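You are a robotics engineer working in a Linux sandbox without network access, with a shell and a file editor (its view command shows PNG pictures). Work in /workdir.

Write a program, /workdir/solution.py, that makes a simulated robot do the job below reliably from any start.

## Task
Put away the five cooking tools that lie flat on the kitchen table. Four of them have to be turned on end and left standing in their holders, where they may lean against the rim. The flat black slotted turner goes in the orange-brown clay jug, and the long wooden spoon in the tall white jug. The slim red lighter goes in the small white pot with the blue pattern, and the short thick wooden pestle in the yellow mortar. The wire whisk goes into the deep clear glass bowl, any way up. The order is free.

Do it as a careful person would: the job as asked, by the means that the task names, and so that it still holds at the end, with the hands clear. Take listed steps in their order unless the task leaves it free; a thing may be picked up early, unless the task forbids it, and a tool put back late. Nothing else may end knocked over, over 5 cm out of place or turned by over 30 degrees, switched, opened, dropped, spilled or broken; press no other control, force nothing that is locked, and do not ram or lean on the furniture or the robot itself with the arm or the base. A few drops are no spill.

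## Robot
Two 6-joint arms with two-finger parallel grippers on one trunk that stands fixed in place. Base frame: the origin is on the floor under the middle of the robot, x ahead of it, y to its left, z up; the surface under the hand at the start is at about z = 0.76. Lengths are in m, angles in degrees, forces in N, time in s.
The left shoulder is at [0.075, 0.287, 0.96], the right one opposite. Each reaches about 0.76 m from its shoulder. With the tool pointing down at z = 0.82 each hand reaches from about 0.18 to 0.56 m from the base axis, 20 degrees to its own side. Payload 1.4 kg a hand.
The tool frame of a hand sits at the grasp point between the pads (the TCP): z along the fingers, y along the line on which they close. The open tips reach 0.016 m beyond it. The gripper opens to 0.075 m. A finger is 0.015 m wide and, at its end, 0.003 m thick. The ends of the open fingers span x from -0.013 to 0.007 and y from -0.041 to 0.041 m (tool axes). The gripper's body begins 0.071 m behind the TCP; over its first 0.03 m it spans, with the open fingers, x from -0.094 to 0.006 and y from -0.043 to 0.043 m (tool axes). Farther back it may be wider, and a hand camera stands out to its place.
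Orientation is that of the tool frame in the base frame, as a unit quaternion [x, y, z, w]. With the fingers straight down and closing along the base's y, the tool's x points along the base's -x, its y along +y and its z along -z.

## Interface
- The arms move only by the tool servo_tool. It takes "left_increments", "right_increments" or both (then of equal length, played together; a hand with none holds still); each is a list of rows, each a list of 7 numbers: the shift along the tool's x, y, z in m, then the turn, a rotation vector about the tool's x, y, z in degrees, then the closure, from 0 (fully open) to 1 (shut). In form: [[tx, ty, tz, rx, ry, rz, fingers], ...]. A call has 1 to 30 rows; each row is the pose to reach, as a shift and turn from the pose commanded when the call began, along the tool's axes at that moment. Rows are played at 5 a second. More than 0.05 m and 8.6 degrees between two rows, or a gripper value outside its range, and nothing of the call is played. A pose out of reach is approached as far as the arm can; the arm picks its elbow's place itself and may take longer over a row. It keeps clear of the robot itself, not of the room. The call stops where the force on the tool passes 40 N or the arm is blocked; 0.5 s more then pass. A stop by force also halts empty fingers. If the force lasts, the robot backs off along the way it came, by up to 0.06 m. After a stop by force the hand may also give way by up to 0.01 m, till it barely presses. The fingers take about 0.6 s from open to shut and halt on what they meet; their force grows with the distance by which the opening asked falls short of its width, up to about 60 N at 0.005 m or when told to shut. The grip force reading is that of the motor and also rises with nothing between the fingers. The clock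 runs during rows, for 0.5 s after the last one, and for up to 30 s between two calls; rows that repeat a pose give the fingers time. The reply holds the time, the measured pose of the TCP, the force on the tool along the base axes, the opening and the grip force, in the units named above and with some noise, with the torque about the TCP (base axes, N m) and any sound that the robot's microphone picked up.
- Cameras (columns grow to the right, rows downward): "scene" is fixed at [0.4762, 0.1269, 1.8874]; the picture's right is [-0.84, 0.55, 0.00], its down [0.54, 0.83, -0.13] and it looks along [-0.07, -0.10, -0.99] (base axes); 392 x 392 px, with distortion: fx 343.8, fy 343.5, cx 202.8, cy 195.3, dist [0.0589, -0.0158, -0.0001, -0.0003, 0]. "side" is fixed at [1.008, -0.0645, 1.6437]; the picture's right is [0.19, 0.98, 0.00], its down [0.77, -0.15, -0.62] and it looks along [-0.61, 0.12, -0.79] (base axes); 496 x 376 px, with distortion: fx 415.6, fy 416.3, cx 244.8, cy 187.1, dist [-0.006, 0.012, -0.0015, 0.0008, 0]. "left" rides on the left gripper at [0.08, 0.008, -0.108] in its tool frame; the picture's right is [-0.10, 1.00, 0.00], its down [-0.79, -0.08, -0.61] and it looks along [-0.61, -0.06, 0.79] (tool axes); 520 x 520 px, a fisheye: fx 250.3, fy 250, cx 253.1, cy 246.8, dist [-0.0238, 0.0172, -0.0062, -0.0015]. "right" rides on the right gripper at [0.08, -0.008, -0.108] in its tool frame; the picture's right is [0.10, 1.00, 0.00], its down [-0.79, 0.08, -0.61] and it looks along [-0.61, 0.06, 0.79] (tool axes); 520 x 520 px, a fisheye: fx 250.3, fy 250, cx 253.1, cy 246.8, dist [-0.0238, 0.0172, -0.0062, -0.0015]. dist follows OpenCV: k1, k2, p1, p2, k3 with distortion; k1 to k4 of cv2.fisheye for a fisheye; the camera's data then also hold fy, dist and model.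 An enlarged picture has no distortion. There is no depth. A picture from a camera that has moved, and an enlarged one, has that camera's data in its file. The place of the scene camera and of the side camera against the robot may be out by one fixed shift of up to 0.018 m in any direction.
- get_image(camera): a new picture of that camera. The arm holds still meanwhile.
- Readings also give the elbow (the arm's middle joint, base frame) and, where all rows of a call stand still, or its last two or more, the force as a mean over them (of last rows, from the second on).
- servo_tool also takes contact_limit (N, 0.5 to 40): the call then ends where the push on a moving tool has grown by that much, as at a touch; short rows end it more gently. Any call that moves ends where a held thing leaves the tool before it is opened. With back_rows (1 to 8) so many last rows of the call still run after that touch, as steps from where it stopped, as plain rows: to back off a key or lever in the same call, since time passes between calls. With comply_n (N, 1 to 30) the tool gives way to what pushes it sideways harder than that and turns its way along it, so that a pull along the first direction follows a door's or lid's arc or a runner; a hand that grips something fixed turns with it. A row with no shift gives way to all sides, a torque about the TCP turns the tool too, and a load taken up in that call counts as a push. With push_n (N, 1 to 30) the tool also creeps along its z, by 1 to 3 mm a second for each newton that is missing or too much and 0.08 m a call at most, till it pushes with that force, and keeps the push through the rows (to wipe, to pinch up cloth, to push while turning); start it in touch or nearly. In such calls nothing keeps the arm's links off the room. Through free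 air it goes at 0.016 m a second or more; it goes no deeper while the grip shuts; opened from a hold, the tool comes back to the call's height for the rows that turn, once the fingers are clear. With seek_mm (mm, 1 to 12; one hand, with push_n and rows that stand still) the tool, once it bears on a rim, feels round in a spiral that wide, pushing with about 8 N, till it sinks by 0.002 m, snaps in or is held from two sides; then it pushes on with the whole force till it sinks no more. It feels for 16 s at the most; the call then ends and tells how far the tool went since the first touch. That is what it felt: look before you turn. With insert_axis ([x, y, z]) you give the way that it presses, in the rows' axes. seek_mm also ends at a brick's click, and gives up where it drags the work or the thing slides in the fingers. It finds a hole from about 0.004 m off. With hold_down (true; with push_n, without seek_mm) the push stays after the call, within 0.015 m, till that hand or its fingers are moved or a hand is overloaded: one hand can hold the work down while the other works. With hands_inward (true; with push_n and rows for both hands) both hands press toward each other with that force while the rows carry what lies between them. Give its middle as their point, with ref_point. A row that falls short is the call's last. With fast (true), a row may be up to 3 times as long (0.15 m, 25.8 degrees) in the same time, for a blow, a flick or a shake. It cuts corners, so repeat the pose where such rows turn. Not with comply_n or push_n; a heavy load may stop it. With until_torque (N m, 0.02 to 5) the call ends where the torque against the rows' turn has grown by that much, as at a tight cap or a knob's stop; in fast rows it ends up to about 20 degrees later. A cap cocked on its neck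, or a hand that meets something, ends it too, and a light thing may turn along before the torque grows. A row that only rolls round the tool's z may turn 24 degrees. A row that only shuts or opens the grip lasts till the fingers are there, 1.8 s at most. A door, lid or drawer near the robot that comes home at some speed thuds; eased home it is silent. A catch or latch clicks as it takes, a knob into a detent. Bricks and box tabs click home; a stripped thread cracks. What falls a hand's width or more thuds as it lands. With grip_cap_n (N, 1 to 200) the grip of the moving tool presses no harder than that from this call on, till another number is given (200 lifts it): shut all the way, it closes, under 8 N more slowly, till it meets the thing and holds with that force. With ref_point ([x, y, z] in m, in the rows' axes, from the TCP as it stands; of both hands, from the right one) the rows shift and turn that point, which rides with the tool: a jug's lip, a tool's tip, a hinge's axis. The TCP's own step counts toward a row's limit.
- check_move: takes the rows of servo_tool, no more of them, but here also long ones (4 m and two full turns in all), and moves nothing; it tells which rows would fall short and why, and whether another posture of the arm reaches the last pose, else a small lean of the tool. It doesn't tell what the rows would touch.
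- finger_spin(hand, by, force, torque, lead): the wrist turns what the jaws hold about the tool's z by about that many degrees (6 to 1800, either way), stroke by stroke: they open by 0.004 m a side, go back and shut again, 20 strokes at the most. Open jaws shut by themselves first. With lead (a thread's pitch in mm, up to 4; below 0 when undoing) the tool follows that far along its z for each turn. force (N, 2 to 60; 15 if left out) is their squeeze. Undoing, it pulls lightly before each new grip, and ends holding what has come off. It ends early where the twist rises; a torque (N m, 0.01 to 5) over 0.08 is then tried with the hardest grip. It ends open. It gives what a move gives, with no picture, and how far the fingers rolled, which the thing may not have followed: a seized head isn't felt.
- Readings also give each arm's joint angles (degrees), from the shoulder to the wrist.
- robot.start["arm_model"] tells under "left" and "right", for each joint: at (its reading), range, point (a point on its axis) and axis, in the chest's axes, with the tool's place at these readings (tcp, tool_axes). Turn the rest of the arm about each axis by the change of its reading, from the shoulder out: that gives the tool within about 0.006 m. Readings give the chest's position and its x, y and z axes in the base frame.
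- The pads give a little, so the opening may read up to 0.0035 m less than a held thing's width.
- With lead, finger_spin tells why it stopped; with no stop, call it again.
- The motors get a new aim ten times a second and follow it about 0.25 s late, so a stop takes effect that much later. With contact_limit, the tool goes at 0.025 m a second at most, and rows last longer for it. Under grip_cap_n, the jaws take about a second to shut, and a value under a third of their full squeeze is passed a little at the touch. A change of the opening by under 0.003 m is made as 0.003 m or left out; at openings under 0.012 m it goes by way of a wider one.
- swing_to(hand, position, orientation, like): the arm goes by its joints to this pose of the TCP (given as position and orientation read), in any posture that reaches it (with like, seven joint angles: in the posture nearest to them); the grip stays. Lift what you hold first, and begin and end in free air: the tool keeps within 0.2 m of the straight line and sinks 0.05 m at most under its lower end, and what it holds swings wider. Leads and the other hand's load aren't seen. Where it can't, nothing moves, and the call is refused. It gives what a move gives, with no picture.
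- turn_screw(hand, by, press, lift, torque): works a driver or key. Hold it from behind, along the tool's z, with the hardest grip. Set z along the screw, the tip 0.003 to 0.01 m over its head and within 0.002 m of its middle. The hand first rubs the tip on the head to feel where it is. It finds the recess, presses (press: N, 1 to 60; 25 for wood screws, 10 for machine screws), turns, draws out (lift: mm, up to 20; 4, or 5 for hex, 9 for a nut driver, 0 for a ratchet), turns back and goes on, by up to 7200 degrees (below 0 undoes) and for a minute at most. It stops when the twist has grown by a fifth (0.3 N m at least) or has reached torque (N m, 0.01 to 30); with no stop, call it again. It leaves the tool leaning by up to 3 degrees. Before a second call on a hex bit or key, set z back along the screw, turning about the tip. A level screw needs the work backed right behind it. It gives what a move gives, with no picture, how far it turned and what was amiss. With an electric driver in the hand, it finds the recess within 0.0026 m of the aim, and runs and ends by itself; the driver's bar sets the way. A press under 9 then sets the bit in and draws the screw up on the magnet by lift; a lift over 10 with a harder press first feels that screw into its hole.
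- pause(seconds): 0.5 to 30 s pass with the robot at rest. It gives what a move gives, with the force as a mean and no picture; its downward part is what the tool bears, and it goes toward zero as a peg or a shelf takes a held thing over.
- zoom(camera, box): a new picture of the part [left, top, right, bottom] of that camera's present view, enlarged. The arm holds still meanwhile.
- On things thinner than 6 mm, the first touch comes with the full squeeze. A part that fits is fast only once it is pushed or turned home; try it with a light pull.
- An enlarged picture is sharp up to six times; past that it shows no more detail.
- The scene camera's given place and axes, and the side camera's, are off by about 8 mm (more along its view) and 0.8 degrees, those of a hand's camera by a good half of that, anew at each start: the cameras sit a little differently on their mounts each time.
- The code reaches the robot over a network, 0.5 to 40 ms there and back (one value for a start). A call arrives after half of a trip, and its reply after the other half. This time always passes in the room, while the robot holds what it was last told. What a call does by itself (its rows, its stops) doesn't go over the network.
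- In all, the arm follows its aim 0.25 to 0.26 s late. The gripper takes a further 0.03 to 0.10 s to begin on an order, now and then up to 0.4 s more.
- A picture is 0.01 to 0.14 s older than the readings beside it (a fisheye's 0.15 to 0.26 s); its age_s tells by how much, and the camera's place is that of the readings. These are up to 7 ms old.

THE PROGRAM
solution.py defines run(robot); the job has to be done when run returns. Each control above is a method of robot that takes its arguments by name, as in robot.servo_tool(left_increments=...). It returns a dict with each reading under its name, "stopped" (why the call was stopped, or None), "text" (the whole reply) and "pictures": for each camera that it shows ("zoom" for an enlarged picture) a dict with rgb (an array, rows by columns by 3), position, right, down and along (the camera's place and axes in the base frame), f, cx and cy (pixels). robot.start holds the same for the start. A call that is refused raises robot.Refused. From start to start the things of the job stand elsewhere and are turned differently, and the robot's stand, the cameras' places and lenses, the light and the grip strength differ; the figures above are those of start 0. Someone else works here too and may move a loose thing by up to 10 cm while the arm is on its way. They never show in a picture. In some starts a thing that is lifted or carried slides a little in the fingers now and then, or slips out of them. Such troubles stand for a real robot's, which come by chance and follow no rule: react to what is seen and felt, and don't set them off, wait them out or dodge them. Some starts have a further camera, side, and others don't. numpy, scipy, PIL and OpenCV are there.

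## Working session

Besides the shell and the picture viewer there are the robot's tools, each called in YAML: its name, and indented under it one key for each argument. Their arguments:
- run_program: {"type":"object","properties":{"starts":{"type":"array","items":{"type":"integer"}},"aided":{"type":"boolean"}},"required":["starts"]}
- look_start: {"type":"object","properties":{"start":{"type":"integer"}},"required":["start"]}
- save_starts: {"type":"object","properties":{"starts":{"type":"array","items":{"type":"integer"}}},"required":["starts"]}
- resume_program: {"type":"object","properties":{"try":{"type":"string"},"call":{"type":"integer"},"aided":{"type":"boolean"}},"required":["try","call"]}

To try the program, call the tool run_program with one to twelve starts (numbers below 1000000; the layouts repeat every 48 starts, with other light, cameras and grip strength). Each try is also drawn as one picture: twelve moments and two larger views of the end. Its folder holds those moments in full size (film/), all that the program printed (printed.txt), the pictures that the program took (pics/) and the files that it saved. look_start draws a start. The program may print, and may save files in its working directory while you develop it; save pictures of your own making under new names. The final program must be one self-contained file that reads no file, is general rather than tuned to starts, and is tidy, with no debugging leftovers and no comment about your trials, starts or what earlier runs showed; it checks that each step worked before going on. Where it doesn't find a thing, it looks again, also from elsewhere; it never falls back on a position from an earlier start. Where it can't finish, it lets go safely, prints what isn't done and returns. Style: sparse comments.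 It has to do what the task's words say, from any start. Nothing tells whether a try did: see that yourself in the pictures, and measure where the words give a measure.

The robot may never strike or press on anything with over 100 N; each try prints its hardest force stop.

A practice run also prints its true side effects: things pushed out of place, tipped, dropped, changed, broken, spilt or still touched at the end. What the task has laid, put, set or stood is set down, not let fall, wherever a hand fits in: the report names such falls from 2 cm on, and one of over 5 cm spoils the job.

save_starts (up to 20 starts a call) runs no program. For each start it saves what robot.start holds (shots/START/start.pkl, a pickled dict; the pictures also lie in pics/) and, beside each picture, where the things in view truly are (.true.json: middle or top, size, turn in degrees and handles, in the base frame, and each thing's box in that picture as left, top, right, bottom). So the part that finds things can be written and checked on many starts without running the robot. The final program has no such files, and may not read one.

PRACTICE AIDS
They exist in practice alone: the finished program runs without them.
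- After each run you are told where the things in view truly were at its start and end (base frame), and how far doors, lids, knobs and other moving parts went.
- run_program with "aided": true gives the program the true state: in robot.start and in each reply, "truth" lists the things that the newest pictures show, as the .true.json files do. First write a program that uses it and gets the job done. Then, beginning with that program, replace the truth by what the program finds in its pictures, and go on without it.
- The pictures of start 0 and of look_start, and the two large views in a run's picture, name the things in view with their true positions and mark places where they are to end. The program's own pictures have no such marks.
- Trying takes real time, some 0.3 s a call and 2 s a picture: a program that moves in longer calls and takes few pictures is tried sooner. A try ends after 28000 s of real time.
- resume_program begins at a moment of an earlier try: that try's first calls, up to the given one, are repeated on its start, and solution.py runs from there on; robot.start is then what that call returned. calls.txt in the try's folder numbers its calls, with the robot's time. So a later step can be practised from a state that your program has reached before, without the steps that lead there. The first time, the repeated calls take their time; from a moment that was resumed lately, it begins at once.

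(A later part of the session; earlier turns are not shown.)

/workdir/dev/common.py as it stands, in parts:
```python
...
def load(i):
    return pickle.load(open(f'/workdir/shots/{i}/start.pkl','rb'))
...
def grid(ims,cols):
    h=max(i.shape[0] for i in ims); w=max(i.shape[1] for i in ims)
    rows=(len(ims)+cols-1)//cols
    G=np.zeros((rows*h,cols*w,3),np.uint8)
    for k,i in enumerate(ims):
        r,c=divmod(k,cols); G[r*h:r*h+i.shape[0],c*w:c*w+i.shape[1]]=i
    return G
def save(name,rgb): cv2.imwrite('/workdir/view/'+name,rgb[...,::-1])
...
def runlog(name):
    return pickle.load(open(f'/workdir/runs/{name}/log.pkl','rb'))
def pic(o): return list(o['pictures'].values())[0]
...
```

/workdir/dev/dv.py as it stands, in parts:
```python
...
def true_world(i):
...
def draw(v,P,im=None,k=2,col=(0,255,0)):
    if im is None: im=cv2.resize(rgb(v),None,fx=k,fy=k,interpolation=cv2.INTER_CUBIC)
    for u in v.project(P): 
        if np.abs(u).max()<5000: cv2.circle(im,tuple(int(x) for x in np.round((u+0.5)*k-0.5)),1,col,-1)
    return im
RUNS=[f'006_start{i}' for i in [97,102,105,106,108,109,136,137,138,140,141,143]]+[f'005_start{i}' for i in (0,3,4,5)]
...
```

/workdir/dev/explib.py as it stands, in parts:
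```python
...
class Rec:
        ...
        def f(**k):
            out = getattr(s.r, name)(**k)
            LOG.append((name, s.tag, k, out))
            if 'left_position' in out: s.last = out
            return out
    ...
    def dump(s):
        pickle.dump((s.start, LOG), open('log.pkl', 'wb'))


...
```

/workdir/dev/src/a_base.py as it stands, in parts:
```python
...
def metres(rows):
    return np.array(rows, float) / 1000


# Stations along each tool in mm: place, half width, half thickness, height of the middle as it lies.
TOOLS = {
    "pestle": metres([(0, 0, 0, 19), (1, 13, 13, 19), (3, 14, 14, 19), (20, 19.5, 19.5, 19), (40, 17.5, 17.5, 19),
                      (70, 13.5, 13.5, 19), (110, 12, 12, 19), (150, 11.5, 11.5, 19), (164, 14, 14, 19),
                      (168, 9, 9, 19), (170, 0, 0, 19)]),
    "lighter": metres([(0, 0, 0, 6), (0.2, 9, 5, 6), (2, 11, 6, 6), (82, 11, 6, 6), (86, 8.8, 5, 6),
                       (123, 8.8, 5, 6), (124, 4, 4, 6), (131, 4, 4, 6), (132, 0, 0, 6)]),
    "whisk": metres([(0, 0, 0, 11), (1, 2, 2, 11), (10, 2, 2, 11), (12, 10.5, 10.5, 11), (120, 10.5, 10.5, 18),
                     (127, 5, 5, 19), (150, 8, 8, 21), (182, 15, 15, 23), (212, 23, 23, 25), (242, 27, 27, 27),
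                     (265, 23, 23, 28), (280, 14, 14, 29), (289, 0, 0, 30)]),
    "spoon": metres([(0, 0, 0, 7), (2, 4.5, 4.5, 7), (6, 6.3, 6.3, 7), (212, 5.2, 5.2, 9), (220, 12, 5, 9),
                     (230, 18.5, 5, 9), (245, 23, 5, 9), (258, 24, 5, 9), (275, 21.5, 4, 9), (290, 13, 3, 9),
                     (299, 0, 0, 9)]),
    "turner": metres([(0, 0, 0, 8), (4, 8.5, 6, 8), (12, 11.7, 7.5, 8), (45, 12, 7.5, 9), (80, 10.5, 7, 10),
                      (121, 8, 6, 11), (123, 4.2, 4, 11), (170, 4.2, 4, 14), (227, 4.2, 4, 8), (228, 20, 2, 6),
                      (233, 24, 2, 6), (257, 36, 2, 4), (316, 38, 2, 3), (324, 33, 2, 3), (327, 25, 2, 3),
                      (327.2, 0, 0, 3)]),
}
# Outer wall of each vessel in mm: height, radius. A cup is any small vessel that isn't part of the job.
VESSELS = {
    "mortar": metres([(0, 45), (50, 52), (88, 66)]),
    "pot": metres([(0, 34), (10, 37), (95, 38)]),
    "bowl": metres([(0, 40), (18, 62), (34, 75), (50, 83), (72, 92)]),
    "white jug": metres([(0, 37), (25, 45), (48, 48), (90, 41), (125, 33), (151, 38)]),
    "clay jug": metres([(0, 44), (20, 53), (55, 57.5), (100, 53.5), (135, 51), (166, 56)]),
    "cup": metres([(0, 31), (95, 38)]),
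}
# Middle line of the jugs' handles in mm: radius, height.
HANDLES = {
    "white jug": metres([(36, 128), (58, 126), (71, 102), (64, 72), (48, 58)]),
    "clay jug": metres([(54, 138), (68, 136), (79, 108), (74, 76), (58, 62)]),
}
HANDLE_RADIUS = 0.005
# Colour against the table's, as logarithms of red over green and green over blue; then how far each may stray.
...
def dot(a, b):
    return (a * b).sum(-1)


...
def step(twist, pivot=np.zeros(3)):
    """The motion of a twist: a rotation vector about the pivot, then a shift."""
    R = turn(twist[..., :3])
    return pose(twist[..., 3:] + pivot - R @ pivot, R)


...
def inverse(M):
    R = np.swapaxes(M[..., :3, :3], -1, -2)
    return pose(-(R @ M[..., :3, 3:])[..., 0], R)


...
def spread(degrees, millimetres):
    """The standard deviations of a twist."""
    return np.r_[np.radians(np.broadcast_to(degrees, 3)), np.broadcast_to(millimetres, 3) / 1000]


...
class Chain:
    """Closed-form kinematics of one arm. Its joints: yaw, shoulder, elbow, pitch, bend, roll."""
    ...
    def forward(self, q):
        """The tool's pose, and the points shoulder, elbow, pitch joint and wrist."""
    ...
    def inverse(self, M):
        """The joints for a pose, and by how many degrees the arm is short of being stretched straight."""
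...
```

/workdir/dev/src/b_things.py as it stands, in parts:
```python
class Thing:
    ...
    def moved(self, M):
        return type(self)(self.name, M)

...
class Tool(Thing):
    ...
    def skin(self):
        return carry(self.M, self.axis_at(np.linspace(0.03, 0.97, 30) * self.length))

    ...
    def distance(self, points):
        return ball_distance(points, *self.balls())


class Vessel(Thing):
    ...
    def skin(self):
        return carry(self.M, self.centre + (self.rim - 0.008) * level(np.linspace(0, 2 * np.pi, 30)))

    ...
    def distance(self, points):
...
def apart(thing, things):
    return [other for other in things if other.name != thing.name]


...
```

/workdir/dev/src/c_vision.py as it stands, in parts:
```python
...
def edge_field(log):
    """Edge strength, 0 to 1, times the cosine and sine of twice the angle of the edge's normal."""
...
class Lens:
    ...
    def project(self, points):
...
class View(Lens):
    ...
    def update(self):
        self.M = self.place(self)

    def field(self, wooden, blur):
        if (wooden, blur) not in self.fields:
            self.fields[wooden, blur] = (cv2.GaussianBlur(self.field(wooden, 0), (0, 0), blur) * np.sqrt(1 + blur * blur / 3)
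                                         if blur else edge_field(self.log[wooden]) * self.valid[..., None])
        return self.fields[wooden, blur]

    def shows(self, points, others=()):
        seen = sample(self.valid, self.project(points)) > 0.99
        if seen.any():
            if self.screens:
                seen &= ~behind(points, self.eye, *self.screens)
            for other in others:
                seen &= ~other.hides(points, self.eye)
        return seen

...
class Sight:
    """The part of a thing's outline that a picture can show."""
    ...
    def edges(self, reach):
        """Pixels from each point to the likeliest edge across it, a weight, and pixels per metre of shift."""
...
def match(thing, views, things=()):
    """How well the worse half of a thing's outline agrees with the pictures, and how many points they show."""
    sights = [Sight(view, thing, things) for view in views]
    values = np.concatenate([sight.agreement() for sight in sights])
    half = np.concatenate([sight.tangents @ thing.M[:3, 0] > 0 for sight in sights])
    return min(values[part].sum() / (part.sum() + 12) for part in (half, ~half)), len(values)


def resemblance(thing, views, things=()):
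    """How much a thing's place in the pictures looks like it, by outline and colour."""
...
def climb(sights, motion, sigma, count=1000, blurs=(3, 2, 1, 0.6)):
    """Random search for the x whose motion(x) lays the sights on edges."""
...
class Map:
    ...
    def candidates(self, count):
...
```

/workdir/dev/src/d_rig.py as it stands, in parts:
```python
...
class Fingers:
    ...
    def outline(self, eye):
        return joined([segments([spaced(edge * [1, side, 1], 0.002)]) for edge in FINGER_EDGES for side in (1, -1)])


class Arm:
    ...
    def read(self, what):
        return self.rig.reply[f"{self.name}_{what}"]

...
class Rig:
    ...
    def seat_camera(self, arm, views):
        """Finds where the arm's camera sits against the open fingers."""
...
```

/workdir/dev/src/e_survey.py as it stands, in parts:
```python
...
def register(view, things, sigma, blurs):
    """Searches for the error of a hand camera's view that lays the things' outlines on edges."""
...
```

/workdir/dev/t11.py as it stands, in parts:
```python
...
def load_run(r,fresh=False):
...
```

View /workdir/view/a.png

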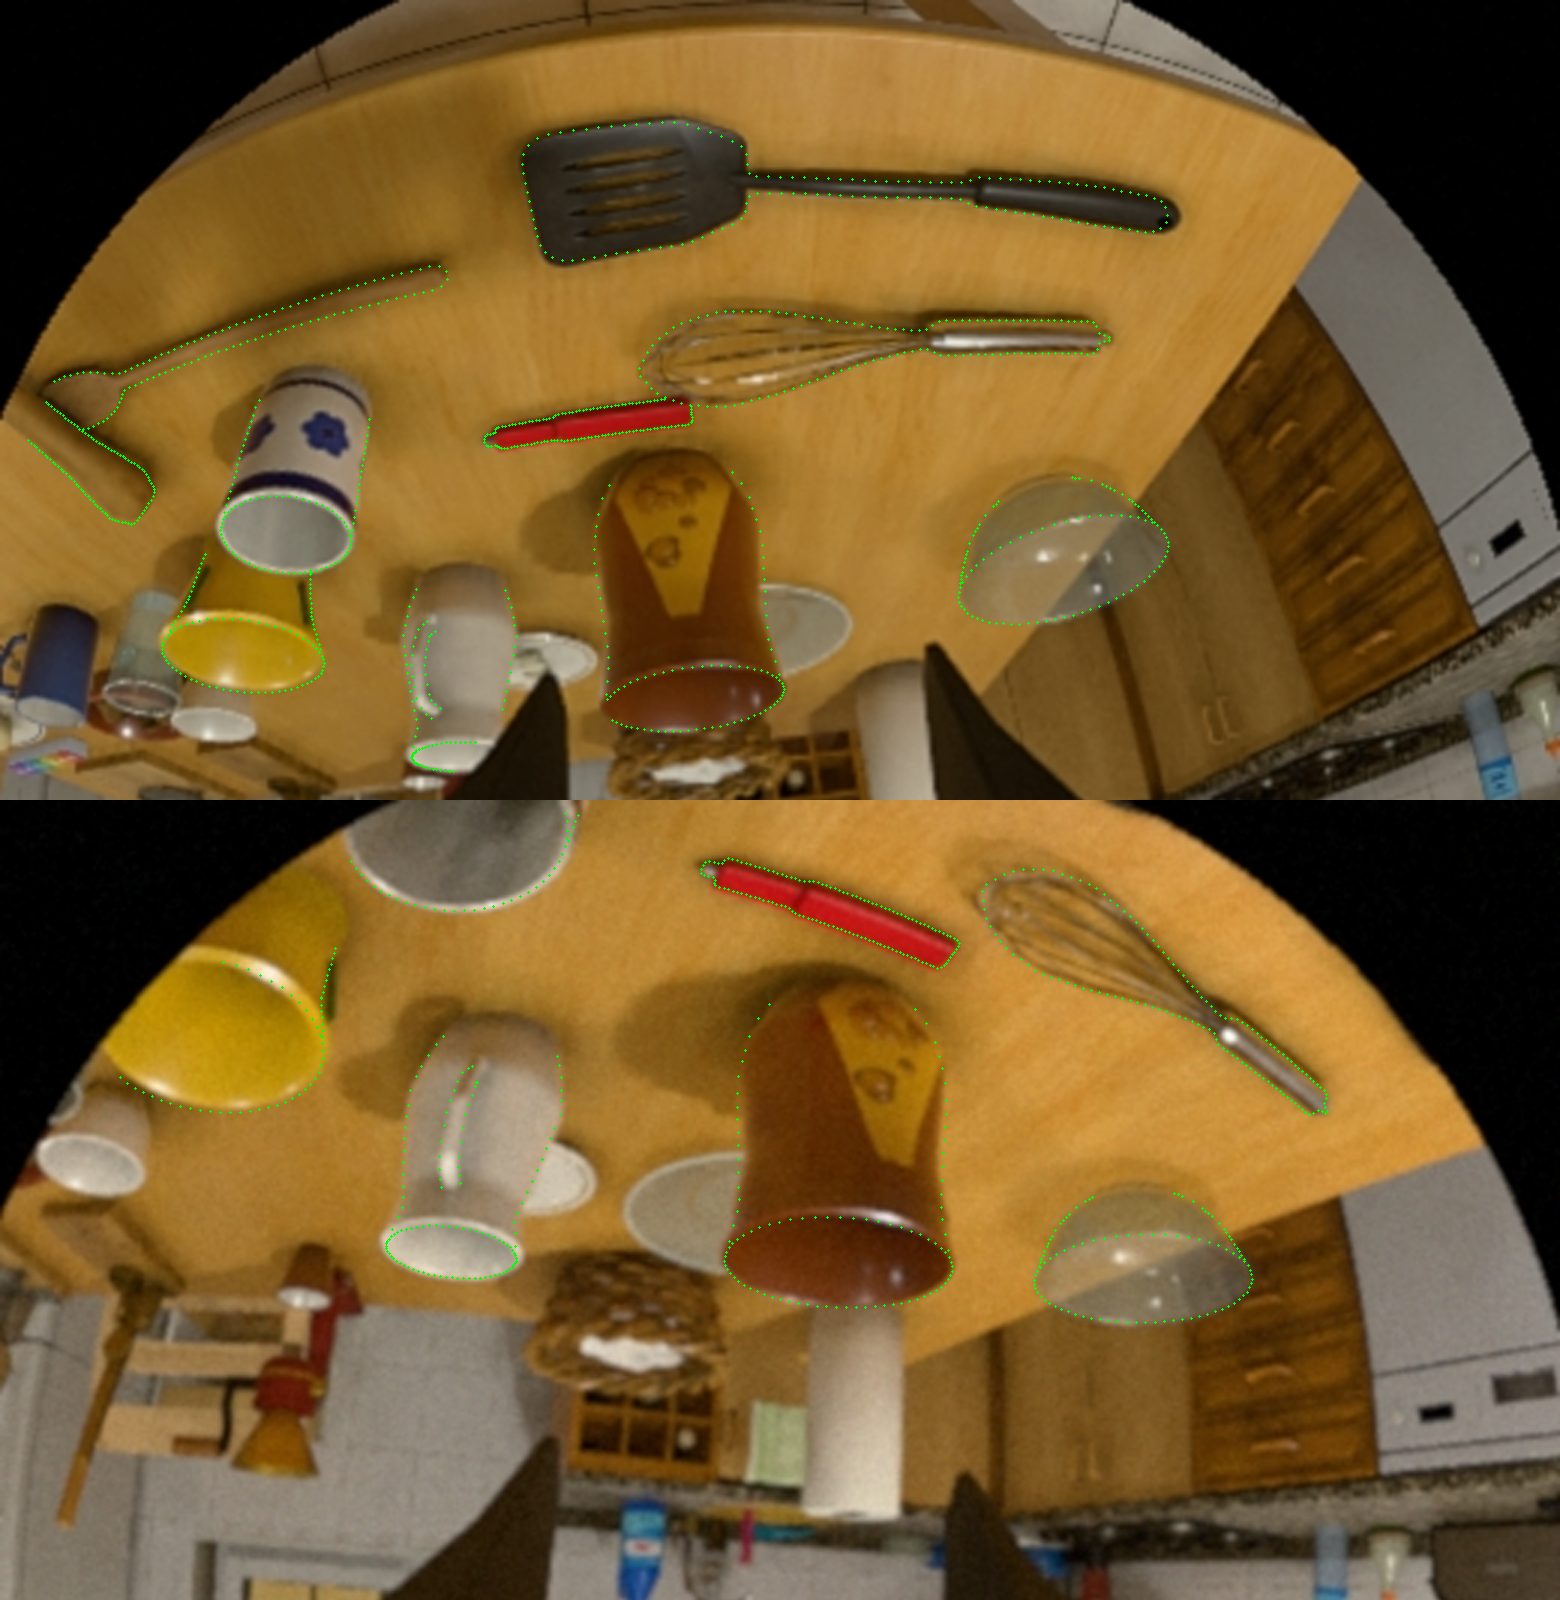

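```bash
cd /workdir/dev; cat > t13.py <<'E'
# shape refinement
from t11 import *
import os
if os.path.exists('/tmp/shape.pkl'):
    for D,S in zip((TOOLS,VESSELS,HANDLES),pickle.load(open('/tmp/shape.pkl','rb'))): D.update(S)
def params(n):
    P=[]
    if n in TOOLS:
        A=TOOLS[n]; s=A[:,0]; knots=np.linspace(0,s[-1],5)
        for k in range(1,len(A)-1):
            D=0*A; D[k,1]=1
            if abs(A[k,1]-A[k,2])<1e-9 or n in('whisk','pestle'): D[k,2]=1
            P.append((TOOLS,D,0.001))
        for k in range(5):
            D=0*A; D[:,3]=np.interp(s,knots,np.eye(5)[k]); P.append((TOOLS,D,0.003))
    else:
        A=VESSELS[n]
        for k in range(len(A)):
            D=0*A; D[k,1]=1; P.append((VESSELS,D,0.002))
        D=0*A; D[-1,0]=1; P.append((VESSELS,D,0.002))
        if n in HANDLES:
            for k in range(10):
                D=np.zeros(10); D[k]=1; P.append((HANDLES,D.reshape(5,2),0.003))
    return P
def normal_eq(runs):
    N={}
    for r in runs:
        rig,F,H,things,U,store=load_run(r)
        W=true_world(int(r.split('start')[1])); things[:]=[W[t.name].moved(W[t.name].M if 0 else t.M) for t in things]
        for t in things: t.M=W[t.name].M
        fit(F+H,things,{t.name:spread((1,0.3,1),(1,1,0.1)) if t.name in TOOLS else spread((0,0,3),(1,1,0)) for t in things},U,(4,3,2,2))
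        store()
        for t in things:
            P=params(t.name); Hh,g=N.setdefault(t.name,[np.zeros((len(P),len(P))),np.zeros(len(P))])
            alt=[]
            for D,d,_ in P:
                A=D[t.name]; D[t.name]=A+d*1e-6; alt.append(t.moved(t.M)); D[t.name]=A
            for v in F+H:
                s=Sight(v,t,things)
                if len(s.points)<6: continue
                p0=t.outline(v.eye)[0]; seen=v.shows(p0,apart(t,things))
                off,w,gain=s.edges(3); w=w/(3+dot(gain,gain)*0.002**2)
                pa=[a.outline(v.eye)[0] for a in alt]
                if any(len(p)!=len(p0) for p in pa): continue
                J=np.stack([dot((p-p0)[seen],gain)/1e-6 for p in pa],1)
                Hh+=J.T@(w[:,None]*J); g+=J.T@(w*off)
    return N
if sys.argv[1]=='u':
    A,B=[pickle.load(open(f'/tmp/N{k}.pkl','rb')) for k in (0,1)]
    for n in A:
        P=params(n); x=np.linalg.solve(A[n][0]+B[n][0]+np.diag([30*s**-2 for _,_,s in P]),A[n][1]+B[n][1])*1.5
        for (D,d,_),v in zip(P,x): D[n]=D[n]+d*v
        print(n,(x*1000).round(1).tolist())
    pickle.dump((TOOLS,VESSELS,HANDLES),open('/tmp/shape.pkl','wb'))
else: pickle.dump(normal_eq(RUNS[:12][int(sys.argv[1])::2]),open(f'/tmp/N{sys.argv[1]}.pkl','wb'))
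E
python3 - <<'E'
a=open('src/a_base.py').read()
a=a.replace('"mortar": metres([(0, 45), (50, 52), (88, 66)])','"mortar": metres([(0, 45), (25, 47), (50, 52), (70, 59), (88, 66)])')
open('src/a_base.py','w').write(a)
E
export OMP_NUM_THREADS=1 OPENBLAS_NUM_THREADS=1; rm -f /tmp/shape.pkl; for k in 1 2 3 4 5; do (python3 t13.py 0 & python3 t13.py 1; wait); python3 t13.py u > /tmp/u$k; done; cat /tmp/u1 /tmp/u5; python3 -c "
import pickle
for D in pickle.load(open('/tmp/shape.pkl','rb')):
    for n,A in D.items(): print(n,(A*1000).round(1).tolist())"
```

```text
clay jug [-0.3, -0.4, -0.7, -1.8, 0.3, -0.1, -0.1, 0.1, 0.0, 0.1, -0.0, -0.2, 0.1, 0.2, -0.0, 0.0, -0.1]
white jug [1.0, 0.6, 1.1, 1.1, 0.3, 0.8, 0.5, -0.1, -0.1, 0.7, 0.4, 0.5, -0.1, 0.7, -0.4, 0.2, -0.1]
pot [0.0, -0.3, 0.3, 0.1]
mortar [-0.3, -0.1, 0.5, 0.5, -0.3, -0.6]
bowl [-0.1, -0.1, 0.1, -0.4, 0.0, -0.6]
turner [0.2, 0.3, 0.3, -0.1, -0.0, 0.3, 0.4, 0.1, -0.0, 0.2, 0.4, 0.6, 0.2, 0.1, 0.1, -0.6, 1.7, -1.4, 2.0]
spoon [0.1, 0.0, -0.1, 0.1, 0.2, 0.2, 0.1, 0.1, 0.1, 1.1, 0.1, 0.0, -0.7, 0.3]
whisk [-0.0, -0.0, -0.4, -0.2, 0.2, 0.0, -0.2, -0.0, -0.1, -0.3, -0.1, -0.2, -0.9, 0.2, 0.3, -0.2]
pestle [-0.0, 0.1, 0.1, -0.0, -0.3, 0.1, -0.1, 0.1, 0.0, -0.4, -1.4, -0.2, 0.4, 0.9]
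lighter [-0.0, 0.4, 0.4, 0.6, 0.6, -0.1, -0.1, 0.3, -0.2, -0.3, -0.3, 0.0]
clay jug [-0.1, 0.0, -0.2, -0.1, 0.0, -0.0, 0.0, 0.0, 0.1, 0.1, 0.1, -0.3, 0.0, 0.3, -0.0, -0.0, -0.0]
white jug [0.2, -0.1, 0.1, -0.1, 0.6, 0.2, -0.1, 0.2, -0.1, 0.2, 0.1, 0.0, -0.1, 0.0, -0.3, 0.3, -0.5]
pot [0.1, 0.1, 0.1, 0.2]
mortar [-0.3, 0.0, 0.3, 0.4, -0.1, -0.1]
bowl [-0.1, 0.1, 0.0, -0.0, 0.0, -0.1]
turner [0.3, -0.0, 0.0, 0.0, 0.0, -0.0, -0.0, 0.1, -0.0, 0.1, 0.0, -0.1, 0.1, 0.0, 0.0, -0.0, 0.2, -0.3, 0.6]
spoon [0.0, -0.0, -0.1, 0.0, 0.1, 0.0, 0.0, 0.1, 0.1, 0.5, 0.1, 0.1, -0.0, 0.3]
whisk [0.0, -0.0, -0.0, 0.0, 0.1, -0.0, -0.0, 0.0, -0.0, -0.1, -0.1, -0.0, -0.3, 0.1, 0.1, -0.2]
pestle [-0.0, 0.1, 0.1, 0.0, 0.0, 0.0, -0.0, -0.0, 0.0, -0.6, -0.3, -0.1, 0.1, 0.4]
lighter [-0.0, 0.0, 0.0, -0.0, -0.0, -0.1, -0.3, -0.0, -0.2, 0.1, -0.2, 0.1]
pestle [[0.0, 0.0, 0.0, 16.2], [1.0, 12.9, 12.9, 16.1], [3.0, 14.4, 14.4, 16.1], [20.0, 20.1, 20.1, 15.7], [40.0, 17.6, 17.6, 15.3], [70.0, 13.1, 13.1, 17.4], [110.0, 12.2, 12.2, 19.6], [150.0, 11.1, 11.1, 21.5], [164.0, 14.1, 14.1, 22.2], [168.0, 9.1, 9.1, 22.4], [170.0, 0.0, 0.0, 22.5]]
lighter [[0.0, 0.0, 0.0, 6.3], [0.2, 8.9, 5.0, 6.3], [2.0, 11.4, 6.0, 6.2], [82.0, 11.5, 6.0, 5.5], [86.0, 9.6, 5.0, 5.4], [123.0, 9.5, 5.0, 5.8], [124.0, 3.5, 3.5, 5.8], [131.0, 3.0, 3.0, 6.1], [132.0, 0.0, 0.0, 6.1]]
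whisk [[0.0, 0.0, 0.0, 10.7], [1.0, 2.1, 2.1, 10.7], [10.0, 1.8, 1.8, 10.4], [12.0, 9.8, 9.8, 10.3], [120.0, 10.3, 10.3, 17.5], [127.0, 5.9, 5.9, 18.8], [150.0, 8.0, 8.0, 21.6], [182.0, 14.6, 14.6, 23.8], [212.0, 23.0, 23.0, 25.9], [242.0, 26.7, 26.7, 27.4], [265.0, 22.1, 22.1, 27.8], [280.0, 13.4, 13.4, 28.5], [289.0, 0.0, 0.0, 29.3]]
spoon [[0.0, 0.0, 0.0, 10.9], [2.0, 4.7, 4.7, 10.8], [6.0, 6.4, 6.4, 10.6], [212.0, 4.7, 4.7, 7.7], [220.0, 12.2, 5.0, 7.5], [230.0, 19.1, 5.0, 7.6], [245.0, 23.5, 5.0, 8.3], [258.0, 24.4, 5.0, 8.8], [275.0, 21.9, 4.0, 9.6], [290.0, 13.5, 3.0, 10.2], [299.0, 0.0, 0.0, 10.6]]
turner [[0.0, 0.0, 0.0, 8.4], [4.0, 9.7, 6.0, 8.4], [12.0, 12.1, 7.5, 8.3], [45.0, 12.4, 7.5, 8.9], [80.0, 10.4, 7.0, 9.4], [121.0, 8.0, 6.0, 12.2], [123.0, 4.3, 4.0, 12.3], [170.0, 4.5, 4.0, 16.6], [227.0, 4.6, 4.0, 5.6], [228.0, 20.0, 2.0, 3.5], [233.0, 25.1, 2.0, 3.1], [257.0, 36.8, 2.0, 1.6], [316.0, 38.6, 2.0, 8.6], [324.0, 33.7, 2.0, 9.7], [327.0, 25.2, 2.0, 10.1], [327.2, 0.0, 0.0, 10.1]]
mortar [[0.0, 43.6], [25.0, 46.8], [50.0, 53.8], [70.0, 61.2], [86.6, 65.1]]
pot [[0.0, 34.3], [10.0, 36.8], [95.8, 38.9]]
bowl [[0.0, 39.5], [18.0, 62.2], [34.0, 75.3], [50.0, 81.9], [70.4, 92.1]]
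white jug [[0.0, 40.1], [25.0, 45.3], [48.0, 49.6], [90.0, 42.2], [125.0, 35.7], [152.0, 40.4]]
clay jug [[0.0, 42.9], [20.0, 52.0], [55.0, 55.4], [100.0, 48.9], [135.0, 51.9], [165.9, 55.8]]
cup [[0.0, 31.0], [95.0, 38.0]]
white jug [[36.8, 127.6], [60.2, 127.3], [72.1, 101.7], [65.6, 70.4], [49.1, 56.1]]
clay jug [[54.1, 138.4], [68.3, 136.1], [77.8, 108.2], [75.2, 75.8], [58.0, 61.8]]
```

```bash
cd /workdir/dev; python3 - <<'E'
a=open('src/a_base.py').read()
i=a.index('TOOLS = {'); j=a.index('HANDLE_RADIUS')
a=a[:i]+'''TOOLS = {
    "pestle": metres([(0, 0, 0, 19), (1, 13, 13, 19), (3, 14.5, 14.5, 19), (20, 20, 20, 19), (40, 17.5, 17.5, 19),
                      (70, 13.2, 13.2, 19), (110, 12.2, 12.2, 19), (150, 11.2, 11.2, 19), (164, 14, 14, 19),
                      (168, 9, 9, 19), (170, 0, 0, 19)]),
    "lighter": metres([(0, 0, 0, 6), (0.2, 9, 5, 6), (2, 11.4, 6.3, 6), (82, 11.4, 6.3, 6), (86, 9.4, 5.3, 6),
                       (123, 9.4, 5.3, 6), (124, 3.5, 3.5, 6), (131, 3.2, 3.2, 6), (132, 0, 0, 6)]),
    "whisk": metres([(0, 0, 0, 10), (1, 2, 2, 10), (10, 2, 2, 10), (12, 10, 10, 10), (120, 10.3, 10.3, 17.5),
                     (127, 6, 6, 18.5), (150, 8, 8, 21), (182, 14.6, 14.6, 23.5), (212, 23, 23, 25.5),
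                     (242, 26.7, 26.7, 27.5), (265, 22, 22, 28), (280, 13.5, 13.5, 29), (289, 0, 0, 29)]),
    "spoon": metres([(0, 0, 0, 8.5), (2, 4.7, 4.7, 8.5), (6, 6.4, 6.4, 8.5), (212, 4.9, 4.9, 8), (220, 12, 5, 8),
                     (230, 19, 5, 8), (245, 23.5, 5, 8.5), (258, 24.4, 5, 9), (275, 22, 4, 9.5), (290, 13.5, 3, 10),
                     (299, 0, 0, 10.5)]),
    "turner": metres([(0, 0, 0, 8), (4, 9.5, 6, 8), (12, 12, 7.5, 8), (45, 12.4, 7.5, 9), (80, 10.4, 7, 9.5),
                      (121, 8, 6, 12), (123, 4.3, 4, 12), (170, 4.4, 4, 15.5), (227, 4.5, 4, 7), (228, 20, 2, 4),
                      (233, 25, 2, 3.5), (257, 36.8, 2, 2), (316, 38.5, 2, 9), (324, 33.7, 2, 10), (327, 25, 2, 10.5),
                      (327.2, 0, 0, 10.5)]),
}
# Outer wall of each vessel in mm: height, radius. A cup is any small vessel that isn't part of the job.
VESSELS = {
    "mortar": metres([(0, 43.5), (25, 47), (50, 54), (70, 61), (86.5, 65)]),
    "pot": metres([(0, 34), (10, 37), (95.5, 39)]),
    "bowl": metres([(0, 40), (18, 62), (34, 75), (50, 82), (70.5, 92)]),
    "white jug": metres([(0, 40), (25, 45.5), (48, 49.5), (90, 42), (125, 36), (152, 40.5)]),
    "clay jug": metres([(0, 43), (20, 52), (55, 55.5), (100, 49), (135, 52), (166, 56)]),
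    "cup": metres([(0, 31), (95, 38)]),
}
# Middle line of the jugs' handles in mm: radius, height.
HANDLES = {
    "white jug": metres([(37, 128), (60, 127), (72, 102), (66, 70), (49, 56)]),
    "clay jug": metres([(54, 138), (68, 136), (78, 108), (75, 76), (58, 62)]),
}
'''+a[j:]
open('src/a_base.py','w').write(a)
E
cat > t14.py <<'E'
from t11 import *
E=[];out=[]
for r in RUNS[:12][int(sys.argv[1])::2]:
    rig,F,H,things,U,store=load_run(r)
    fit(F+H,things,{t.name:spread((3,2,1),(1,1,1)) if t.name in TOOLS else spread((0,0,3),(1,1,0)) for t in things},U,(4,3,2,2,2,2)); store()
    e=[]
    for v in H:
        M=v.M@inverse(v.arm.mount); M0=M@inverse(step(v.error.x))
        e.append(np.r_[np.degrees(Rot.from_matrix(M[:3,:3]@M0[:3,:3].T).as_rotvec()),(M-M0)[:3,3]*1000])
    out.append((np.array(e),[np.r_[a.offsets.x,a.shift.x*1000,np.degrees(a.seat.x[:3]),a.seat.x[3:]*1000] for a in rig.arms]))
pickle.dump(out,open(f'/tmp/E{sys.argv[1]}.pkl','wb'))
E
export OMP_NUM_THREADS=1 OPENBLAS_NUM_THREADS=1; (python3 t14.py 0 & python3 t14.py 1; wait); python3 - <<'E'
import pickle,numpy as np
np.set_printoptions(precision=2,suppress=True,linewidth=200)
O=sum([pickle.load(open(f'/tmp/E{k}.pkl','rb')) for k in (0,1)],[])
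E=np.array([o[0] for o in O]); print(np.c_[E.mean(0),E.std(0)])
X=np.array([o[1] for o in O]); print(X.mean(0)); print(X.std(0))
E
```

```text
[[ 0.03  0.06  0.55  0.68  0.76 -0.65  0.09  0.2   0.24  0.74  1.6   2.02]
 [-0.21 -0.17 -0.04  0.11 -0.3   1.62  0.13  0.1   0.21  1.37  2.05  0.66]
 [-0.12 -0.04  0.47 -0.14 -0.79  1.01  0.12  0.1   0.18  1.88  0.82  0.85]
 [ 0.33  0.01 -0.4   0.25  1.86 -1.37  0.32  0.1   0.31  2.    1.56  1.41]
 [-0.09  0.14  0.02 -1.46 -1.17 -0.85  0.12  0.14  0.14  0.67  0.71  1.11]
 [ 0.11 -0.22 -0.46  0.49 -0.2   0.19  0.08  0.13  0.16  0.38  0.61  1.16]
 [-0.    0.1  -0.51  1.28 -0.7  -1.02  0.15  0.1   0.31  0.99  1.1   2.22]
 [ 0.25 -0.36  0.15  0.74  1.18  1.8   0.19  0.19  0.26  1.5   1.46  1.77]
 [ 0.09 -0.03 -0.43  0.58  0.64 -0.49  0.1   0.1   0.25  1.23  1.23  1.09]
 [-0.39  0.07  0.22 -0.18 -2.27 -0.66  0.21  0.1   0.21  0.98  0.94  1.07]
 [ 0.01  0.15 -0.02 -1.8   1.26 -0.96  0.16  0.09  0.16  0.4   0.76  0.99]
 [-0.05 -0.22  0.33  0.41  0.41  1.87  0.19  0.11  0.31  0.86  0.68  1.19]]
[[-0.19  0.69 -0.69  0.35 -0.28 -0.55  1.73 -0.58 -3.06 -0.04 -0.22  0.02  0.05 -0.02 -0.08]
 [-0.51  0.98 -0.84  0.94 -1.04 -0.86  3.1   2.19 -1.88  0.24 -0.33 -0.04  0.09  0.07 -0.05]]
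[[0.51 1.45 1.98 2.82 1.18 2.08 1.09 1.19 4.44 0.23 0.31 0.05 0.03 0.03 0.12]
 [0.59 0.94 1.54 1.86 1.19 1.61 1.18 1.19 2.79 0.29 0.32 0.04 0.03 0.03 0.08]]
```

```bash
cd /workdir/dev; cat > t15.py <<'E'
from t11 import *
out=[]
for r in RUNS[int(sys.argv[1])::2]:
    fresh=r.startswith('005')
    rig,F,H,things,U,store=load_run(r,fresh)
    if fresh:
        for cam,(l,e) in rig.fixed.items():
            V=[v for v in F if v.cam==cam]
            if not V: continue
            C=V[0].given
            e.x=climb([Sight(v,t,things) for v in V for t in things],lambda x:C@inverse(step(x))@inverse(C),spread(0.7,12),blurs=(10,6,3,1.5))
        for v in F: v.update()
        for a in rig.arms: rig.seat_camera(a,[v for v in H if v.arm is a][:4])
        for v in H: register(v,things,spread(4,12),(6,4,2,1))
        fit(F+H,things,{},U,(5,4,3,3,2,2))
        for v in H: register(v,things,spread(1,4),(3,1.5,1))
    for v in H: v.error.sigma=spread(2,10)
    fit(F+H,things,{t.name:spread((3,2,1),(1,1,1)) if t.name in TOOLS else spread((0,0,3),(1,1,0)) for t in things},U,(4,3,2,2,2,2))
    st,LOG=runlog(r); k=0; prev={}; D=[]; last=st; dq={}
    for n,t,kw,o in LOG:
        if n=='servo_tool':
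            for h in('left','right'):
                if h+'_increments' in kw: dq[h]=(np.delete(np.array(o[h+'_joint angles'])-last[h+'_joint angles'],2),len(kw[h+'_increments']))
            last=o
        if n=='get_image' and t=='calib':
            v=H[k]; k+=1; h=kw['camera']
            D.append(dict(h=h,q=np.delete(last[h+'_joint angles'],2),dq=dq[h],M=v.M@inverse(v.arm.mount),age=pic(o)['age_s'],n=sum(len(Sight(v,t,things).points) for t in things),sc=np.mean([match(t,[v],things)[0] for t in things])))
    out.append((r,[a.chain for a in rig.arms],D))
pickle.dump([(r,D) for r,c,D in out],open(f'/tmp/D{sys.argv[1]}.pkl','wb'))
E
export OMP_NUM_THREADS=1 OPENBLAS_NUM_THREADS=1; (python3 t15.py 0 & python3 t15.py 1; wait)
cat > t16.py <<'E'
from dv import *
O=sum([pickle.load(open(f'/tmp/D{k}.pkl','rb')) for k in (0,1)],[])
st=load(0); CH={h:Chain(st['arm_model'][h],np.array(st['chest position'])) for h in('left','right')}
sig=spread(0.15,1.5)
def rows(d):
    ch=CH[d['h']]; M0,pts=ch.forward(d['q']); M=d['M']
    r=np.r_[Rot.from_matrix(M[:3,:3]@M0[:3,:3].T).as_rotvec(),(M-M0)[:3,3]]
    return M0,pts,r
def jac(ch,q):
    M0=ch.forward(q)[0]; J=[]
    for e in np.eye(6)*1e-4:
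        M=ch.forward(q+e)[0]; J.append(np.r_[Rot.from_matrix(M[:3,:3]@M0[:3,:3].T).as_rotvec(),(M-M0)[:3,3]]/1e-4)
    return np.array(J).T
def feats(d,J,M0):
    dq,n=d['dq']; q=d['q']; tau=-J[5]*57.3-0*q
    com=M0[:3,:3]@[0,0,-0.1]; tau=-(J[5]+np.cross(J[:3].T,com)[:,2])*57.3
    return {'lag':J*(dq/n)/8,'lagage':J*(dq/n)/8*(d['age']-0.2)/0.05,'back':J*np.tanh(dq/2),'gain':J*(q-[0,0,90,60,90,0])/57,'grav':J*tau/np.array([1,.3,.3,.1,.1,.03]),'gsign':J*np.tanh(tau/0.01),
      'base':np.r_[np.c_[np.eye(3),np.zeros((3,3))]*0.017,np.c_[np.cross(np.eye(3),M0[:3,3]-CH[d['h']].base).T*0.017,np.eye(3)*0.003]]}
def solve(glob,loc):
    G=[];L=[];R=[];idx=[];k=0
    for r,D in O:
        for h in CH:
            DD=[d for d in D if d['h']==h and d['n']>500 and d['sc']>0.2]
            if len(DD)<5: continue
            x=np.zeros(12)
            def res(x,d):
                M0=CH[h].forward(d['q']+x[:6])[0]@step(x[6:]*[.017,.017,.017,.001,.001,.001]); M=d['M']
                return np.r_[Rot.from_matrix(M[:3,:3]@M0[:3,:3].T).as_rotvec(),(M-M0)[:3,3]],M0
            pr=np.array([1,2,3,5,3,3,.45,.45,.45,4,4,4])
            x=least_squares(lambda x:np.r_[np.concatenate([res(x,d)[0]/sig for d in DD]),x/pr],x).x
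            A=[];B=[];y=[]
            for d in DD:
                rr,M0=res(x,d); J=jac(CH[h],d['q']+x[:6]); f=feats(d,J,M0)
                T=np.kron(np.diag([.017,.001]),M0[:3,:3])
                A.append(np.concatenate([J,T]+[f[n] for n in loc],1)/sig[:,None]); B.append(np.concatenate([np.zeros((6,0))]+[f[n] for n in glob],1)/sig[:,None]); y.append(rr/sig)
            A=np.concatenate(A);B=np.concatenate(B);y=np.concatenate(y); P=np.r_[pr,np.full(6*len(loc),0.4)]
            y=y+A[:,:12]@x
            C=np.eye(len(y))+(A*P**2)@A.T; Ci=np.linalg.inv(C); G.append((B,y,Ci,np.linalg.slogdet(C)[1]))
    Hh=sum(B.T@Ci@B for B,y,Ci,_ in G)+np.eye(G[0][0].shape[1]); g=sum(B.T@Ci@y for B,y,Ci,_ in G); w=np.linalg.solve(Hh,g) if len(g) else g
    rr=np.concatenate([(Ci@(y-B@w)).reshape(-1,6) for B,y,Ci,_ in G])
    print(glob,loc,'nll',round(sum((y-B@w)@Ci@(y-B@w)+ld for B,y,Ci,ld in G)),len(rr),'rms',rr.std(0)*[.15,.15,.15,1.5,1.5,1.5],w)
solve([],[])
for n in ['lag','lagage','back','gain','grav','gsign','base']: solve([n],[]); solve([],[n])
E
python3 t16.py
```

```text
bash:  2707 Killed                     python3 t15.py 1
Traceback (most recent call last):
  File "/workdir/dev/t16.py", line 2, in <module>
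    O=sum([pickle.load(open(f'/tmp/D{k}.pkl','rb')) for k in (0,1)],[])
                       ~~~~^^^^^^^^^^^^^^^^^^^^^^^
FileNotFoundError: [Errno 2] No such file or directory: '/tmp/D1.pkl'
```

```bash
cd /workdir/dev; python3 - <<'E'
c=open('src/c_vision.py').read()
i=c.index('    def field(self, wooden, blur):'); j=c.index('    def shows(')
c=c[:i]+'''    def field(self, wooden, blur):
        if wooden not in self.fields:
            self.fields[wooden] = edge_field(self.log[wooden]) * self.valid[..., None]
        field = self.fields[wooden]
        return cv2.GaussianBlur(field, (0, 0), blur) * np.float32(np.sqrt(1 + blur * blur / 3)) if blur else field

'''+c[j:]
open('src/c_vision.py','w').write(c)
t=open('t15.py').read().replace("    fresh=r.startswith('005')\n","    fresh=r.startswith('005'); import gc; rig=F=H=v=V=store=a=None; gc.collect()\n").replace("out.append((r,[a.chain for a in rig.arms],D))","out.append((r,0,D))"); open('t15.py','w').write(t)
E
export OMP_NUM_THREADS=1 OPENBLAS_NUM_THREADS=1; (python3 t15.py 0 & python3 t15.py 1; wait); python3 t16.py
```

```text
[] [] nll 9600 235 rms [0.36 0.43 0.46 2.26 2.25 2.79] []
['lag'] [] nll 7302 235 rms [0.33 0.38 0.29 2.14 2.07 2.76] [-0.98 -1.1  -1.51 -1.07 -0.87 -0.6 ]
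[] ['lag'] nll 7376 235 rms [0.32 0.35 0.24 2.12 2.03 2.79] []
['lagage'] [] nll 9538 235 rms [0.36 0.43 0.46 2.26 2.24 2.81] [-0.13 -0.1  -0.43  0.12 -0.2  -0.25]
[] ['lagage'] nll 8347 235 rms [0.33 0.39 0.33 2.21 2.13 2.8 ] []
['back'] [] nll 7774 235 rms [0.36 0.38 0.29 2.25 2.12 2.82] [-0.23 -0.16 -0.15 -0.11 -0.23 -0.42]
[] ['back'] nll 7664 235 rms [0.34 0.35 0.24 2.23 2.1  2.78] []
['gain'] [] nll 8401 235 rms [0.36 0.41 0.37 2.14 2.29 2.69] [ 0.31 -0.35 -0.73 -0.65  0.13 -0.27]
[] ['gain'] nll 7138 235 rms [0.29 0.32 0.29 2.09 2.15 2.46] []
['grav'] [] nll 9421 235 rms [0.37 0.42 0.45 2.22 2.26 2.71] [-0.    0.25 -0.45  0.39 -0.1   0.15]
[] ['grav'] nll 8498 235 rms [0.33 0.36 0.4  2.15 2.24 2.55] []
['gsign'] [] nll 9352 235 rms [0.38 0.42 0.44 2.21 2.23 2.77] [-0.    0.27 -0.17  0.23  0.01  0.17]
[] ['gsign'] nll 8676 235 rms [0.35 0.37 0.39 2.29 2.26 2.78] []
['base'] [] nll 8966 235 rms [0.32 0.42 0.46 2.23 2.18 2.66] [-0.11 -0.68 -0.03  0.12 -0.12 -2.24]
[] ['base'] nll 8243 235 rms [0.25 0.4  0.45 1.93 1.87 2.27] []
```

```bash
cd /workdir/dev; cat > t17.py <<'E'
from t11 import *
import dv,gc
for r in RUNS[:12][int(sys.argv[1])::2]:
    rig=F=H=store=None; gc.collect()
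    rig,F,H,things,U,store=load_run(r); W=true_world(int(r.split('start')[1])); S=[v for v in F if v.cam=='scene']
    o=r[9:]
    for mode in ((),('pestle','spoon')):
        dv.WOODEN=mode; o+=' | '
        for n in ('pestle','spoon','whisk')[:3-len(mode)//2]:
            T=[t for t in things if t.name!=n and t.name!='spoon']
            C=Map(S,n,T).candidates(8); res=[]
            for c in C:
                if np.mean(np.min([t.distance(c.skin()) for t in T],0)<0.004)>0.3: continue
                fit(S+H,T+[c],{n:c.slack},reaches=(4,3,2))
                e=(c.middle-W[n].middle)@W[n].M[:3,:3]
                res.append((resemblance(c,S+H,T),np.linalg.norm(e)<0.02 and dot(c.M[:3,0],W[n].M[:3,0])>0.98,e))
            good=[x for x in res if x[1]]; b=max(good,key=lambda x:x[0]) if good else (0,0,np.zeros(3))
            o+=f' {n[:3]} {b[0]:.2f}/{max([s for s,k,e in res if not k]+[0]):.2f} {(b[2]*1000).round().astype(int)}'
    print(o,flush=True)
E
export OMP_NUM_THREADS=1 OPENBLAS_NUM_THREADS=1; (timeout 560 python3 t17.py 0 > /tmp/o0 2>&1 & timeout 560 python3 t17.py 1 > /tmp/o1 2>&1; wait); cat /tmp/o0 /tmp/o1 | cut -c1-260
```

```text
97 |  pes 0.34/0.27 [ 1  3 -4] spo 0.33/0.29 [-7 -1  0] whi 0.32/0.23 [-1 -4 -3] |  pes 0.34/0.14 [ 0  3 -5] spo 0.27/0.27 [-5 -3 -2]
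105 |  pes 0.27/0.24 [ 3  2 -4] spo 0.44/0.33 [1 0 0] whi 0.37/0.16 [-4  0  0] |  pes 0.35/0.21 [ 3  1 -2] spo 0.39/0.32 [-11  -1   0]
108 |  pes 0.27/0.26 [ 1 11 -5] spo 0.25/0.21 [ 0  8 -3] whi 0.35/0.26 [ 0 -3  0] |  pes 0.23/0.25 [ 2  2 -5] spo 0.35/0.26 [ 2  9 -4]
136 |  pes 0.36/0.30 [-1 10 -5] spo 0.16/0.16 [ 2  9 -3] whi 0.34/0.17 [-10   1  -3] |  pes 0.26/0.28 [ 0  1 -4] spo 0.26/0.25 [-1  9 -4]
138 |  pes 0.36/0.26 [-4  7 -5] spo 0.19/0.15 [ 0  7 -1] whi 0.28/0.33 [ 2 -2 -1] |  pes 0.27/0.32 [ 1  1 -5] spo 0.21/0.21 [ 3 10 -4]
141 |  pes 0.35/0.25 [-4  6 -5] spo 0.19/0.18 [ 0  8 -2] whi 0.34/0.33 [ 0 -5 -1] |  pes 0.35/0.33 [ 0  2 -2] spo 0.31/0.28 [ 2  8 -6]
102 |  pes 0.35/0.23 [ 4  0 -2] spo 0.28/0.23 [-9  6 -2] whi 0.28/0.24 [ 4  5 -2] |  pes 0.32/0.22 [ 4  0 -3] spo 0.38/0.31 [-1  6 -2]
106 |  pes 0.36/0.32 [-1  8 -4] spo 0.27/0.22 [ 3  1 -3] whi 0.26/0.19 [11 -1  0] |  pes 0.31/0.31 [-1  3 -4] spo 0.25/0.25 [-7  0 -1]
109 |  pes 0.35/0.31 [-1 10 -5] spo 0.20/0.10 [ 4  9 -2] whi 0.25/0.10 [ 2  3 -2] |  pes 0.26/0.27 [ 4  1 -5] spo 0.28/0.08 [ 3  9 -5]
137 |  pes 0.25/0.21 [-4  4  0] spo 0.49/0.34 [1 0 0] whi 0.27/0.29 [ 1 -3  0] |  pes 0.22/0.22 [-5  5  0] spo 0.40/0.30 [2 1 0]
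140 |  pes 0.30/0.25 [ 0  8 -4] spo 0.23/0.19 [-1  8 -4] whi 0.33/0.17 [ 1  2 -2] |  pes 0.31/0.25 [ 0  1 -4] spo 0.36/0.25 [ 1  8 -6]
143 |  pes 0.31/0.29 [-8  7 -5] spo 0.33/0.24 [ 1  6 -1] whi 0.29/0.23 [ 0 -4  0] |  pes 0.22/0.27 [ 3 12 -5] spo 0.35/0.32 [-9  8 -4]
```

```bash
cd /workdir/dev; cat > t18.py <<'E'
from t11 import *
ims=[]
for r in sys.argv[1:]:
    rig,F,H,things,U,store=load_run('006_start'+r); W=true_world(int(r))
    for v in [F[0],H[7],H[8],H[9]]:
        P=np.concatenate([Sight(v,W[n],things).points for n in WOODEN])[::3]
        c=np.median(v.project(P),0)*3; x,y=np.clip(c-[200,190],0,[3*v.size[0]-400,3*v.size[1]-380]).astype(int)
        ims.append(draw(v,P,k=3)[y:y+380,x:x+400])
save('a.png',grid(ims,4))
E
python3 t18.py 108 136 138 143
```

```text
(no output)
```

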